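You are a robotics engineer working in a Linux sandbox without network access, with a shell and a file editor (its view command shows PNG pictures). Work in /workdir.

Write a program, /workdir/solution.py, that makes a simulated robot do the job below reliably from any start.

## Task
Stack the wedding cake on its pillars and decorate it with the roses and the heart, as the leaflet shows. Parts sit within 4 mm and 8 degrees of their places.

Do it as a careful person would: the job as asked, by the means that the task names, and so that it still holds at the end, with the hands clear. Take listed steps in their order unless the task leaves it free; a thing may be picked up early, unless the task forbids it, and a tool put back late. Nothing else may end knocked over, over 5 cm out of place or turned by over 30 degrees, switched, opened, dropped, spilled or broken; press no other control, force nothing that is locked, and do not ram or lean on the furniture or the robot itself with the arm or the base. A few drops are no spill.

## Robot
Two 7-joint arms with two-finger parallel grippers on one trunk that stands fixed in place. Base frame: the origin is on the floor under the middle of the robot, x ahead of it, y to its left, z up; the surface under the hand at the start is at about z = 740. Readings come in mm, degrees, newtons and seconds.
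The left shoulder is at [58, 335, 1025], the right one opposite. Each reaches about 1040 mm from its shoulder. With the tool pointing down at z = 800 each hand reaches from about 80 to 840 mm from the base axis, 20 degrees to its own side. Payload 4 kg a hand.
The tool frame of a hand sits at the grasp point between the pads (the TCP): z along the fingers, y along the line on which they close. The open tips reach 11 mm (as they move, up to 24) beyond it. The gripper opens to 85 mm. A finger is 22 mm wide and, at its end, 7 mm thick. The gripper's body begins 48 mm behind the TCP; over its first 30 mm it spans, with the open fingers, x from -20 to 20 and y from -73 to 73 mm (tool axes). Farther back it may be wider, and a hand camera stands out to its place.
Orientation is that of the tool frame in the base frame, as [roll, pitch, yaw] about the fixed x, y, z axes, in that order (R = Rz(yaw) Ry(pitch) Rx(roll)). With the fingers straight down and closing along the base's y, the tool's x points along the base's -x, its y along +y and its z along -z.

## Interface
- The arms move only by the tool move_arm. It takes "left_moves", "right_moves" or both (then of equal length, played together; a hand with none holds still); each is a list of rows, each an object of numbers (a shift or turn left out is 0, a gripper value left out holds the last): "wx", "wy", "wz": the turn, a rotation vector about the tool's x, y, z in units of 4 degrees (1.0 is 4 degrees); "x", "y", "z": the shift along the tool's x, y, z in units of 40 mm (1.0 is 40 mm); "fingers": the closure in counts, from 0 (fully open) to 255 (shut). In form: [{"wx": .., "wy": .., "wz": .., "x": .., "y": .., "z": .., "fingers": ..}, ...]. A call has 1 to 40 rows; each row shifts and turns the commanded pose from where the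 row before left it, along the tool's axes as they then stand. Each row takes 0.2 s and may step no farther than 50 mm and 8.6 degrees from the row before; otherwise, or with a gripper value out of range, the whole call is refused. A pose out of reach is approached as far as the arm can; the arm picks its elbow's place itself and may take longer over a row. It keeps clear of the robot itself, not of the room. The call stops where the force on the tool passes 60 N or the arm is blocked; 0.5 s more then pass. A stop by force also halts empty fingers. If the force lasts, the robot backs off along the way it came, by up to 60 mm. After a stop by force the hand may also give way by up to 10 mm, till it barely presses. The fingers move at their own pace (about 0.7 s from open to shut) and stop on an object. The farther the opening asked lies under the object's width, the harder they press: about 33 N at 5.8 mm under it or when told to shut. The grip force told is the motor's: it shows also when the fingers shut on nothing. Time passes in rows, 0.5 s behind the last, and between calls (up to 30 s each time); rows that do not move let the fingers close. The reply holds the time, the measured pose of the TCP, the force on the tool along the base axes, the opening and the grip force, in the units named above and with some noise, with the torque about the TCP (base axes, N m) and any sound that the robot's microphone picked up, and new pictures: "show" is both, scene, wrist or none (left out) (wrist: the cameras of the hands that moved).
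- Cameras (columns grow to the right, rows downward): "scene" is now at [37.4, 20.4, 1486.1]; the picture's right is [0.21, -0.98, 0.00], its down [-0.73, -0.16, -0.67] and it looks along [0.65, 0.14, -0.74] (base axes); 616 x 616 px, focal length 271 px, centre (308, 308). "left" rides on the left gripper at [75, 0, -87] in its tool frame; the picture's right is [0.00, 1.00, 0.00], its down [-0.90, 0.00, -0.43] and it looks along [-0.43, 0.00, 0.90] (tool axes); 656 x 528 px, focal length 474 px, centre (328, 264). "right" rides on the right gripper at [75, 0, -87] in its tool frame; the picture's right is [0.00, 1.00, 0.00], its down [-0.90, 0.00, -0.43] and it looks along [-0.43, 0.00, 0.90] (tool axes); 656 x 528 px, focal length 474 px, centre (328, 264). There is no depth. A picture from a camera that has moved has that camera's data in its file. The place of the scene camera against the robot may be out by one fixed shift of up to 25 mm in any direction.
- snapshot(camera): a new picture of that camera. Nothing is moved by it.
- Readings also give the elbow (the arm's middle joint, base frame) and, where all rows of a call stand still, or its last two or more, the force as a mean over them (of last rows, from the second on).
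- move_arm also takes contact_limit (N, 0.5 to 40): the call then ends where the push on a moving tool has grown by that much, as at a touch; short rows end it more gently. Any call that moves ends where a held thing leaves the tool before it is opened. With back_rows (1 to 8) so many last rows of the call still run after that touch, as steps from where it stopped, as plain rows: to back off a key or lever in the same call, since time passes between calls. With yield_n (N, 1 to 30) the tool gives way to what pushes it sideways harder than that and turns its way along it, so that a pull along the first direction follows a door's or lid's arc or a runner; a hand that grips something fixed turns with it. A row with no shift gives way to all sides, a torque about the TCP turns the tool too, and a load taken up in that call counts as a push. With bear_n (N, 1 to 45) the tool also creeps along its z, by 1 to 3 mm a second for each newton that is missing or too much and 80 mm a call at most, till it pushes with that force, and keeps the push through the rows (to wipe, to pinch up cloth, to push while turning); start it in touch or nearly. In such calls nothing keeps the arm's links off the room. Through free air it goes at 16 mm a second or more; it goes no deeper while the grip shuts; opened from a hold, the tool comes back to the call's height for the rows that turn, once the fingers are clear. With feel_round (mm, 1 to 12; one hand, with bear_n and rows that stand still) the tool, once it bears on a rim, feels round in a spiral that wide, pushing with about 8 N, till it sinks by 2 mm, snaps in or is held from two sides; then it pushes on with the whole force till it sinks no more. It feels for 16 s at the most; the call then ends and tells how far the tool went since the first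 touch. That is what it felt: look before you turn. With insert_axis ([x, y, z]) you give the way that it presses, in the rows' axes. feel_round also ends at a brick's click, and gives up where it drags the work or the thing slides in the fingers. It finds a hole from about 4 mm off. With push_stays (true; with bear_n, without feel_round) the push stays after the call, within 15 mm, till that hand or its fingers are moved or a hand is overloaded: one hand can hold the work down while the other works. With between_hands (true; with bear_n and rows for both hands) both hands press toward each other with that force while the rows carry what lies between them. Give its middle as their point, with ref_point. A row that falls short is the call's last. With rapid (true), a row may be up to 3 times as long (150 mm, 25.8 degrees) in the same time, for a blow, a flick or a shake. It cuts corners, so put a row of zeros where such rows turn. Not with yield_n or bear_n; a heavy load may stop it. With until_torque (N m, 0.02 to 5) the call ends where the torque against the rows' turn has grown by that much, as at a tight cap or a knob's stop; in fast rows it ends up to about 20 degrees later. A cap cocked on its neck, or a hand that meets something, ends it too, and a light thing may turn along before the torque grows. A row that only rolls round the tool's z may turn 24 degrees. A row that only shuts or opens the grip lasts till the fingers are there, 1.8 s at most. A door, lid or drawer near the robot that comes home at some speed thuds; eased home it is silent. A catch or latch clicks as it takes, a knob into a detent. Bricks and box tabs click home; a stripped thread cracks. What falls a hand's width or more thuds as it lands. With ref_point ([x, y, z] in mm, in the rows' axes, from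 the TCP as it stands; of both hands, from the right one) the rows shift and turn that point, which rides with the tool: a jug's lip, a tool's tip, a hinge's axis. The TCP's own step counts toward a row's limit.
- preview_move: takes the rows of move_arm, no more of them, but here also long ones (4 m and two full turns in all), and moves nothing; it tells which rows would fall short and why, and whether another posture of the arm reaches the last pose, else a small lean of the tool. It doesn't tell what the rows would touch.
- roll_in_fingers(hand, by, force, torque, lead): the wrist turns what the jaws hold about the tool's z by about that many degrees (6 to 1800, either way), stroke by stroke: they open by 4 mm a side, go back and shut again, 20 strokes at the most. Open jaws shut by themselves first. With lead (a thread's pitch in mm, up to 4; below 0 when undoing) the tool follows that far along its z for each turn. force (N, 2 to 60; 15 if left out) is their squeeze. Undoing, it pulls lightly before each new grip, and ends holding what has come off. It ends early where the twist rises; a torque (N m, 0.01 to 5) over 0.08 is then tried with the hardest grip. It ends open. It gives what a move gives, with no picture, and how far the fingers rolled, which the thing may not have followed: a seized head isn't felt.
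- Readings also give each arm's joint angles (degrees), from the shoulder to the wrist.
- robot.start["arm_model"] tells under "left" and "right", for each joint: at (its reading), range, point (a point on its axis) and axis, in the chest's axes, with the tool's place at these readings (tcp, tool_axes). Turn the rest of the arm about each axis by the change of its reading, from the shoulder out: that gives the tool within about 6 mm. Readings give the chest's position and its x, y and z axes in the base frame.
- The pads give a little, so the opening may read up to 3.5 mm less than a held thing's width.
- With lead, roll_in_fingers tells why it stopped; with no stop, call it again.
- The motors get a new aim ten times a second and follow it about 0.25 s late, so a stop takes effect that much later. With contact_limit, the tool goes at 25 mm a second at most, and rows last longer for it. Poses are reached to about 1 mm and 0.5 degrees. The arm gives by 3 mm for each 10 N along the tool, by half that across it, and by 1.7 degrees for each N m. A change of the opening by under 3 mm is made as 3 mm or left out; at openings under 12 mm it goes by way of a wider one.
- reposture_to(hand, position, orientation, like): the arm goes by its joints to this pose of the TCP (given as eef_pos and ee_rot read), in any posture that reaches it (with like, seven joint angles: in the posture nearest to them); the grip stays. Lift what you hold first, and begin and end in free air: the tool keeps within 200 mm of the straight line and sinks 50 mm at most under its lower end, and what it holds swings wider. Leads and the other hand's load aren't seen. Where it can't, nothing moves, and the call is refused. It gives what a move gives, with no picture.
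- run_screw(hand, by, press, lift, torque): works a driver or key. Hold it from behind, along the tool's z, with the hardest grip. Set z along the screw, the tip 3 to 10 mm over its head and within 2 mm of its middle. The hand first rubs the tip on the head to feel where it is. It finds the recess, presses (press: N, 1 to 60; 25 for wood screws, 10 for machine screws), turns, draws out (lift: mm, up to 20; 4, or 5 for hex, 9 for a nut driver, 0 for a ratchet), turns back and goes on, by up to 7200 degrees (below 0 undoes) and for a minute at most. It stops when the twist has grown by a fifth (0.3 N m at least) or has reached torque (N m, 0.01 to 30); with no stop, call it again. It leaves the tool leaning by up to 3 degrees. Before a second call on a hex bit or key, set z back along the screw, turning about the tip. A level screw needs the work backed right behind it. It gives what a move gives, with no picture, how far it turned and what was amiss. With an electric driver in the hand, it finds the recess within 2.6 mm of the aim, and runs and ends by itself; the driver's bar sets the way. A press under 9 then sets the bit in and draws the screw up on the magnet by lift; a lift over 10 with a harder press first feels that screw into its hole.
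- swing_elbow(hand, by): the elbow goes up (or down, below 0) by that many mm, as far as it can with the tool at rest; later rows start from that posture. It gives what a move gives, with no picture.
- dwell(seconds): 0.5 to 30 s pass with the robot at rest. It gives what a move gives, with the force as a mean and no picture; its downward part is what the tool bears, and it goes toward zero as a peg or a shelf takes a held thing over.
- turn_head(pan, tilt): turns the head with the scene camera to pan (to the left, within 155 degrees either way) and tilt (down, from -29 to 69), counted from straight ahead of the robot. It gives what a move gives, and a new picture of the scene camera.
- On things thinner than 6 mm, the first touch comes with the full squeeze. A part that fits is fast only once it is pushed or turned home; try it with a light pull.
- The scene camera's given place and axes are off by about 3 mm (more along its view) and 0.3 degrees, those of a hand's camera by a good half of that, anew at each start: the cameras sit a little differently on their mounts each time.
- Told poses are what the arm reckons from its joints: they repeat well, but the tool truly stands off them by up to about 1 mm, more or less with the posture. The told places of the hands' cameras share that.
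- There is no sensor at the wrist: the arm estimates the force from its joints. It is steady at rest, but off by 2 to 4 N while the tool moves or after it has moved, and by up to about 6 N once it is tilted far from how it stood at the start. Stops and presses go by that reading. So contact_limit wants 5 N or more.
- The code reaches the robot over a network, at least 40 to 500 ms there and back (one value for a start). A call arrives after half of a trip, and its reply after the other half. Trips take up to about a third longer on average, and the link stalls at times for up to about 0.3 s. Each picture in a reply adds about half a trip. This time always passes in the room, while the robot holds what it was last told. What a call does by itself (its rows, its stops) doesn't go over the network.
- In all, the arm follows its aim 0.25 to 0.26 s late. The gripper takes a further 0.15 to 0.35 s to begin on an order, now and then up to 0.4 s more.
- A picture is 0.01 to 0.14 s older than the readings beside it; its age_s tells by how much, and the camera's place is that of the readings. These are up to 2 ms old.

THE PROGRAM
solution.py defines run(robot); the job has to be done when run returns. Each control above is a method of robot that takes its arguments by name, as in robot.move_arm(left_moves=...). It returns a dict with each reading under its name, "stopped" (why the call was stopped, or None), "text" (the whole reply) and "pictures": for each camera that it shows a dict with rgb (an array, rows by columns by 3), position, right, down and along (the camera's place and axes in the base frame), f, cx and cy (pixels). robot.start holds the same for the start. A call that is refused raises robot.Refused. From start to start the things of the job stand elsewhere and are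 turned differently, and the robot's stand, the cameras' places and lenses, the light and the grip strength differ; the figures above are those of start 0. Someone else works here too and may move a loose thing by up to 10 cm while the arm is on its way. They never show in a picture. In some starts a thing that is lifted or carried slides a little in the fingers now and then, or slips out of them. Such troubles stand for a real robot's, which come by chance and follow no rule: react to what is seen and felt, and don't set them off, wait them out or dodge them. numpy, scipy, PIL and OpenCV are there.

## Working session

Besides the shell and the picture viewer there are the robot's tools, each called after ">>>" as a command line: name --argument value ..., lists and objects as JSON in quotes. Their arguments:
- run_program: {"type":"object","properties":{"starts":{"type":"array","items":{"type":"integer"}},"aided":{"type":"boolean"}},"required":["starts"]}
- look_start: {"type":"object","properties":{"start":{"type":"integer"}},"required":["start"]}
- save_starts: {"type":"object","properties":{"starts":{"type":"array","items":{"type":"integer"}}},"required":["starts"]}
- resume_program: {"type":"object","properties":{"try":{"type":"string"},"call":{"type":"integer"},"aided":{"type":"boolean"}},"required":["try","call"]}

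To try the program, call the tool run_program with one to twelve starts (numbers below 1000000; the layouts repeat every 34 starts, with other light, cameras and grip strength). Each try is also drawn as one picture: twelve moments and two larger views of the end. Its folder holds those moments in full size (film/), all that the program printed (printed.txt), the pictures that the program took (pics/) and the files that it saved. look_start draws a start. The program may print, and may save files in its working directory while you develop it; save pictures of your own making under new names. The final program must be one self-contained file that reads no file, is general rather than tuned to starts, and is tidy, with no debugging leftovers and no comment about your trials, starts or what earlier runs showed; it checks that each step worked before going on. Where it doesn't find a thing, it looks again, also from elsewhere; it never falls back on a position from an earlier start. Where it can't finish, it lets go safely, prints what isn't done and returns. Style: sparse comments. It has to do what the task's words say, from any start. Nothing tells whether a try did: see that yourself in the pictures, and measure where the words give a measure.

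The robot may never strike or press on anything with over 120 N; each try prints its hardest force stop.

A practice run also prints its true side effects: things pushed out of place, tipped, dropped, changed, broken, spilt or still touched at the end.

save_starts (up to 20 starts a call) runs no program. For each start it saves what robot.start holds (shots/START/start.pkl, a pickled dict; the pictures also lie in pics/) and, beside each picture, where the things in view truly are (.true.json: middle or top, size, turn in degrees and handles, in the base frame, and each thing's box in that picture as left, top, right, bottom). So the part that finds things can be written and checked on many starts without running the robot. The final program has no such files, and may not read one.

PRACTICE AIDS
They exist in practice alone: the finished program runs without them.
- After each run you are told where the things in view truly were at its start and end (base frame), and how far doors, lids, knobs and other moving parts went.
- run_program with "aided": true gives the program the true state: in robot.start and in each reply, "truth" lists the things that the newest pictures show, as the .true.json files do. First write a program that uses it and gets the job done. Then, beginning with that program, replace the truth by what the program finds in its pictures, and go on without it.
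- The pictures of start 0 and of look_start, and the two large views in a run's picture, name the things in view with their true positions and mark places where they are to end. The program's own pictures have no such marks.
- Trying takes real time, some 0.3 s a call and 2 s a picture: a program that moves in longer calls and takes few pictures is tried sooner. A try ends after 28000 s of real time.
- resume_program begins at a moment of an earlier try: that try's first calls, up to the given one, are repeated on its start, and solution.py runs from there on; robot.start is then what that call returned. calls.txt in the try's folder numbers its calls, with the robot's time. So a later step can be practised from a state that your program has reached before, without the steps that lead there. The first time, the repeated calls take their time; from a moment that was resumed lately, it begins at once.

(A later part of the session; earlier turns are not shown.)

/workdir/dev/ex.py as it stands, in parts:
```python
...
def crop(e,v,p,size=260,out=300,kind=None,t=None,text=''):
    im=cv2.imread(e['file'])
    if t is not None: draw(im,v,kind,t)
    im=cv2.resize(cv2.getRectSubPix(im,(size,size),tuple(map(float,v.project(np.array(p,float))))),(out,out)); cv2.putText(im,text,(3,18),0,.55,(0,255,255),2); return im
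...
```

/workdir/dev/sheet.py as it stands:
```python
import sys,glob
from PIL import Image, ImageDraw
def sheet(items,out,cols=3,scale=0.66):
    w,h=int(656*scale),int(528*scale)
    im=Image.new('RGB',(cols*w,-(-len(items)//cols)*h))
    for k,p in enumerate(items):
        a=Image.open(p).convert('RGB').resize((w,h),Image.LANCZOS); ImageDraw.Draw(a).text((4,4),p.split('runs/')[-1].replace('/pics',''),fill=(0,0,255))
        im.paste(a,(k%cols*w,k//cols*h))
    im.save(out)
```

View /workdir/dev/bottoms8.png

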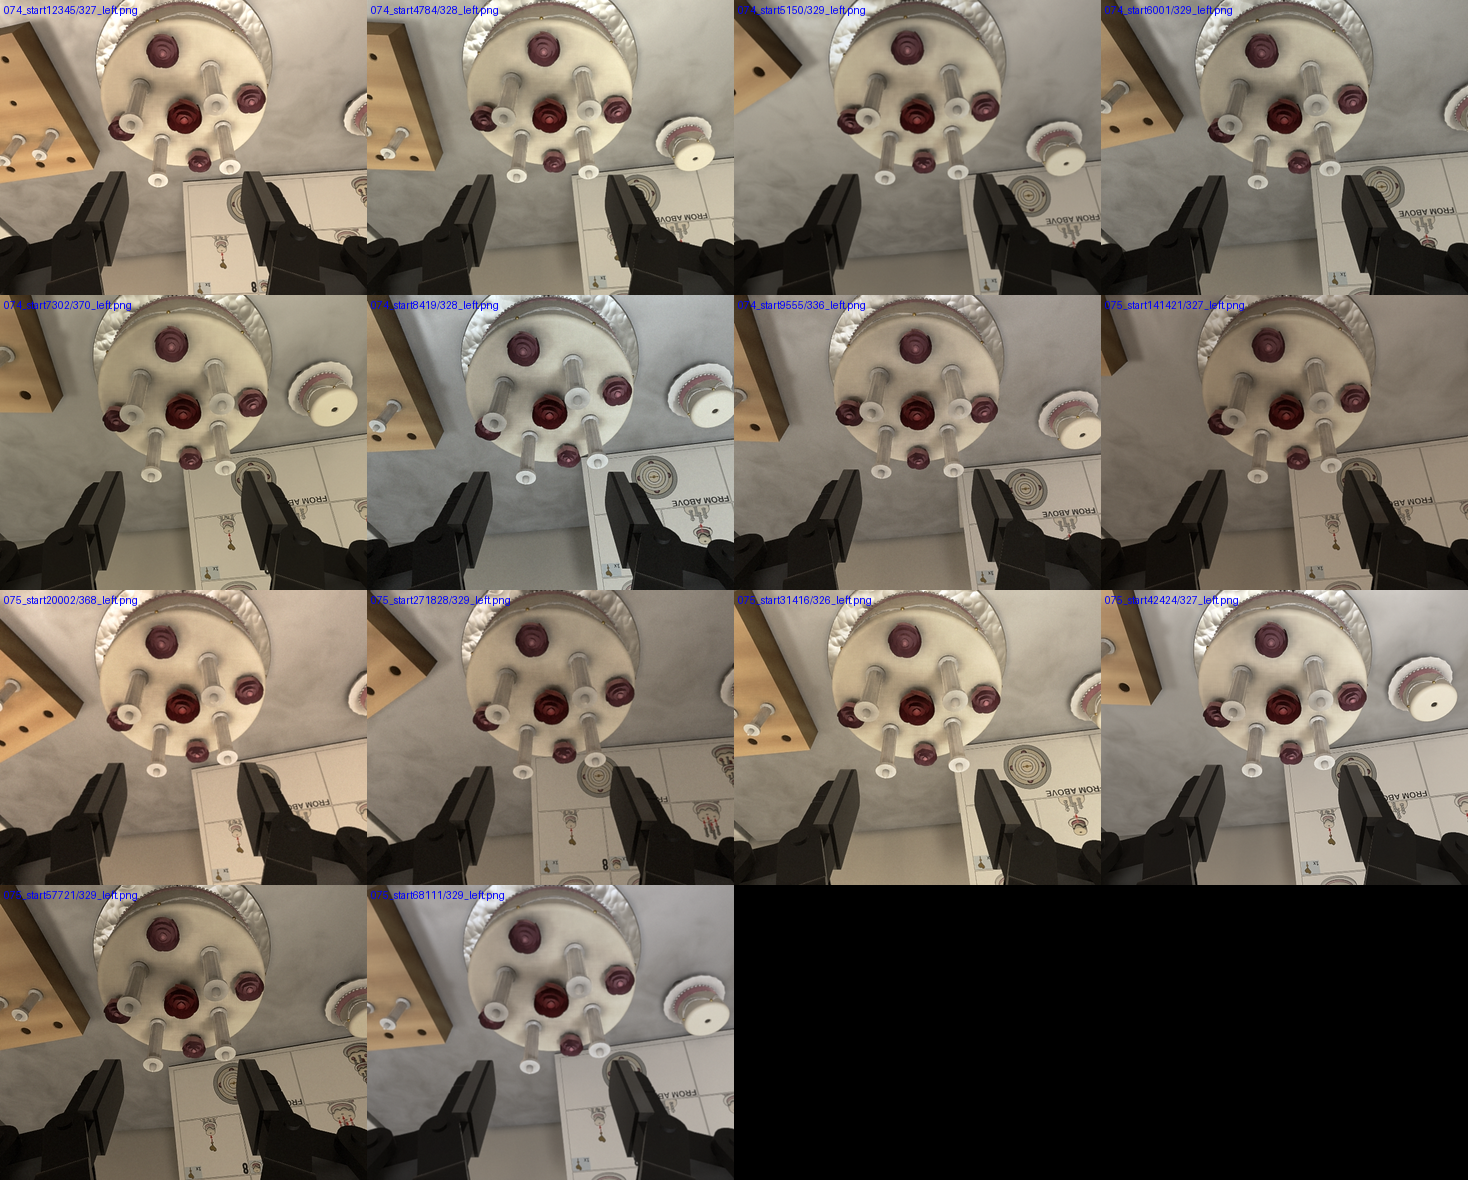

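View /workdir/dev/retries8.png

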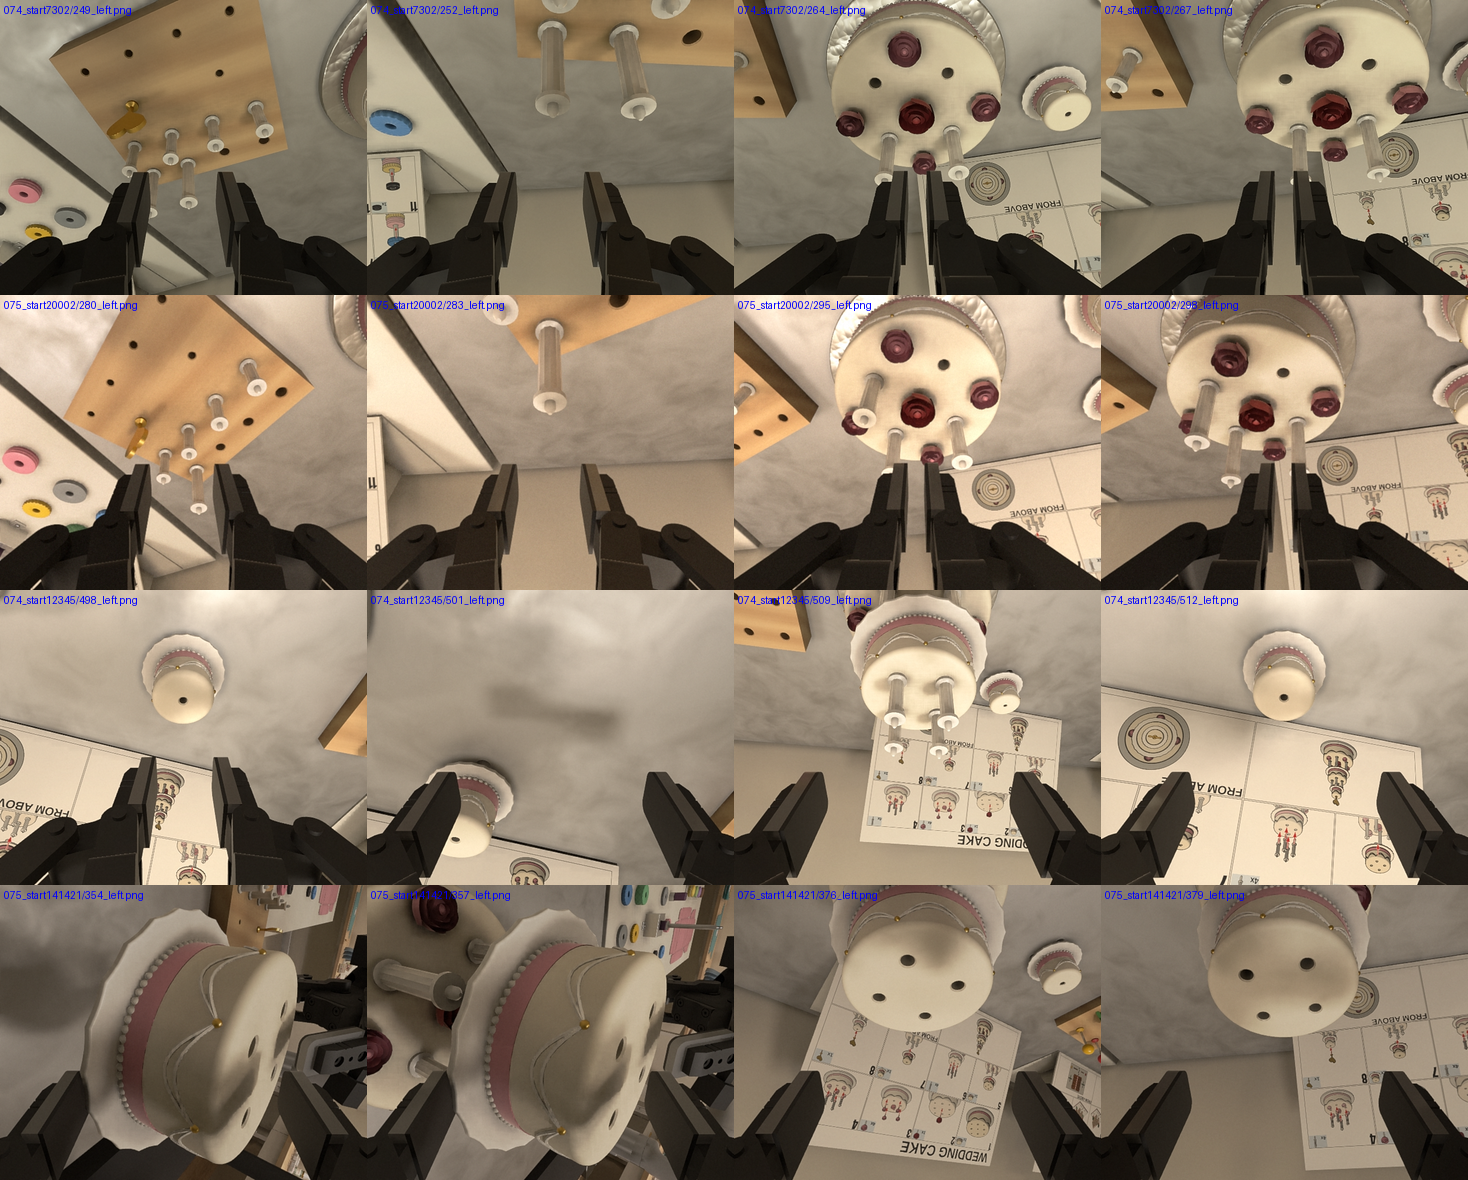

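```bash
cd /workdir/dev; python3 - <<'E'
import glob,os
from PIL import Image, ImageDraw
from sheet import sheet
def info(run):
    calls=[l.split() for l in open(run+'/calls.txt')]
    snaps=[int(c[0]) for c in calls if c[3]=='snapshot']
    pics=sorted(int(os.path.basename(p)[:3]) for p in glob.glob(run+'/pics/*_left.png'))[1:]
    return snaps,dict(zip(snaps,pics))
items=[]
for name,which,sel in (('074_start7302',227,slice(4,8)),('075_start20002',254,slice(4,8)),('075_start141421',346,None)):
    run='../runs/'+name; snaps,m=info(run)
    after=[m[s] for s in snaps if s>which]
    ks=after[sel] if sel else [m[s] for s in snaps if s<which][-2:]+after[:2]
    items+=['%s/pics/%03d_left.png'%(run,k) for k in ks]
sheet(items,'retries8b.png',cols=4,scale=0.56)
runs=sorted(glob.glob('../runs/07[45]_start*'))
im=Image.new('RGB',(7*210,2*330))
for k,run in enumerate(runs):
    a=Image.open(sorted(glob.glob(run+'/film/*.png'))[-1]).convert('RGB'); s=a.size[0]/616
    a=a.crop([int(v*s) for v in (240,120,385,348)]).resize((210,330),Image.LANCZOS); ImageDraw.Draw(a).text((4,4),run.split('start')[-1],fill=(0,0,255))
    im.paste(a,(k%7*210,k//7*330))
im.save('ends8.png')
E
cd /workdir; cmp solution.py dev/solution_v8_clean.py && echo same; grep -n "#" solution.py; grep -n "open(\|pickle\|truth\|_D\[\|^import\|^from" solution.py
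```

```text
same
27:# Geometry
107:# The hand
164:# The kit
337:# Seeing
633:# A fallen part. A trial is a row of x, y and z of its middle, the heading of its top, and its tilt.
740:# Moving
893:# The job
899:# Columns that stand for the kit to the left of the work.
964:    # Getting about
1012:    # Looking
1079:    # Roses, pillars and the heart
1188:    # A part that has left the fingers
1277:    # The tiers
1487:    # The end
2:from contextlib import suppress
3:from dataclasses import dataclass
4:from functools import cached_property, lru_cache
5:from itertools import combinations, islice, product
7:import cv2
8:import numpy as np
9:from scipy.optimize import differential_evolution, least_squares
10:from scipy.spatial.transform import Rotation
```

View /workdir/dev/retries8b.png

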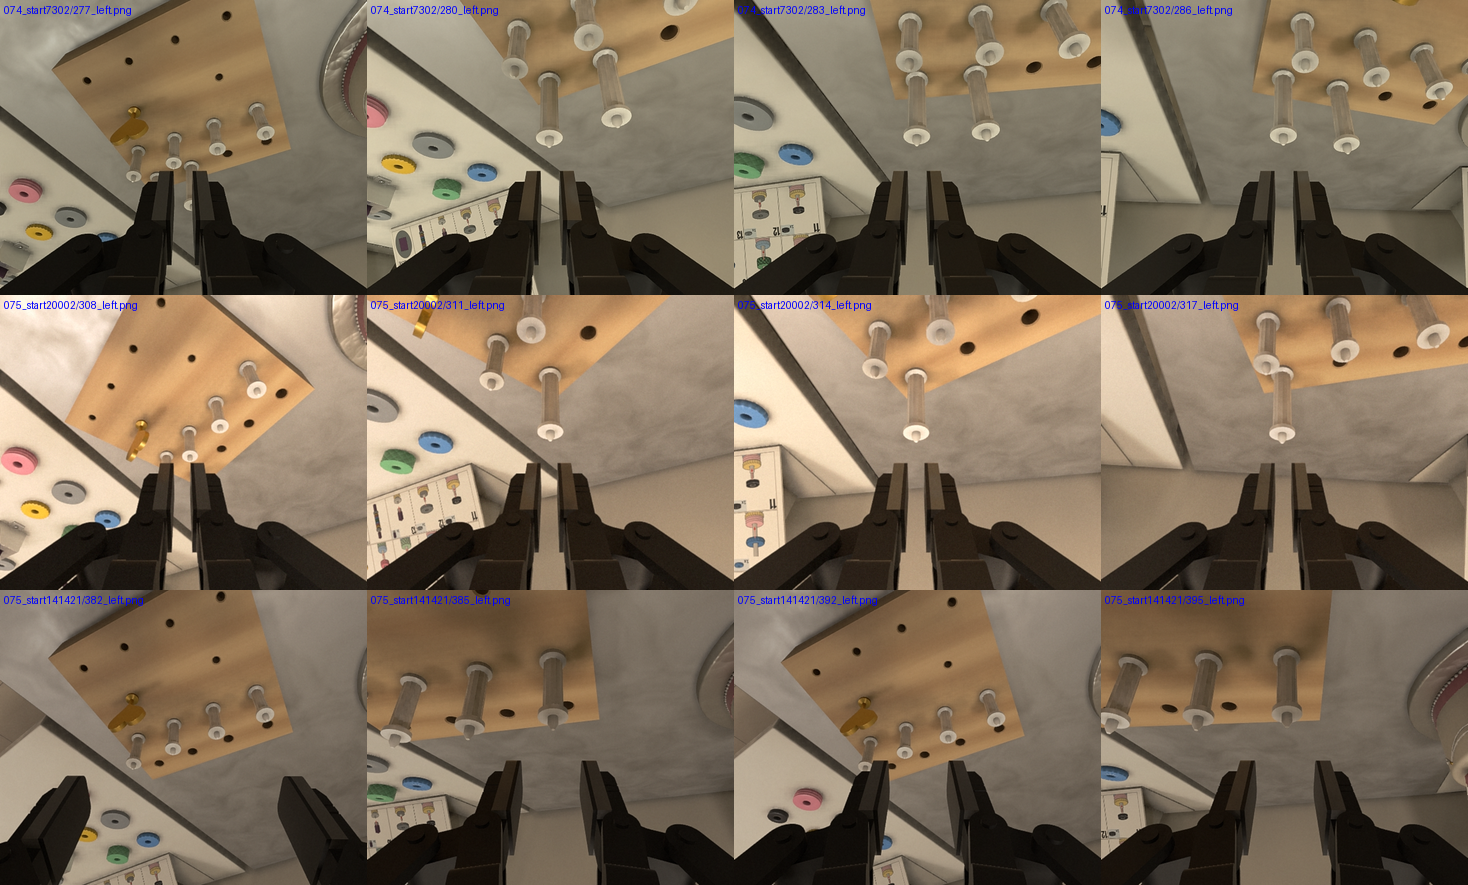

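View /workdir/dev/ends8.png

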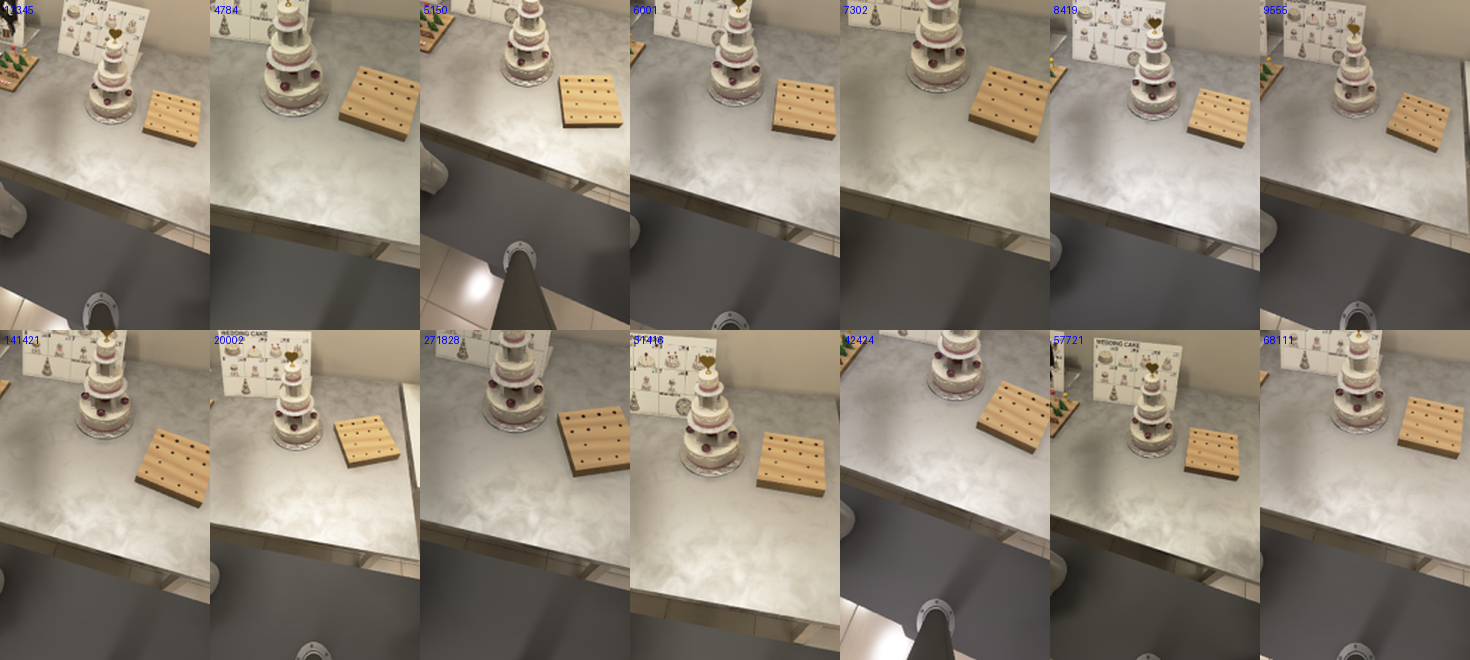

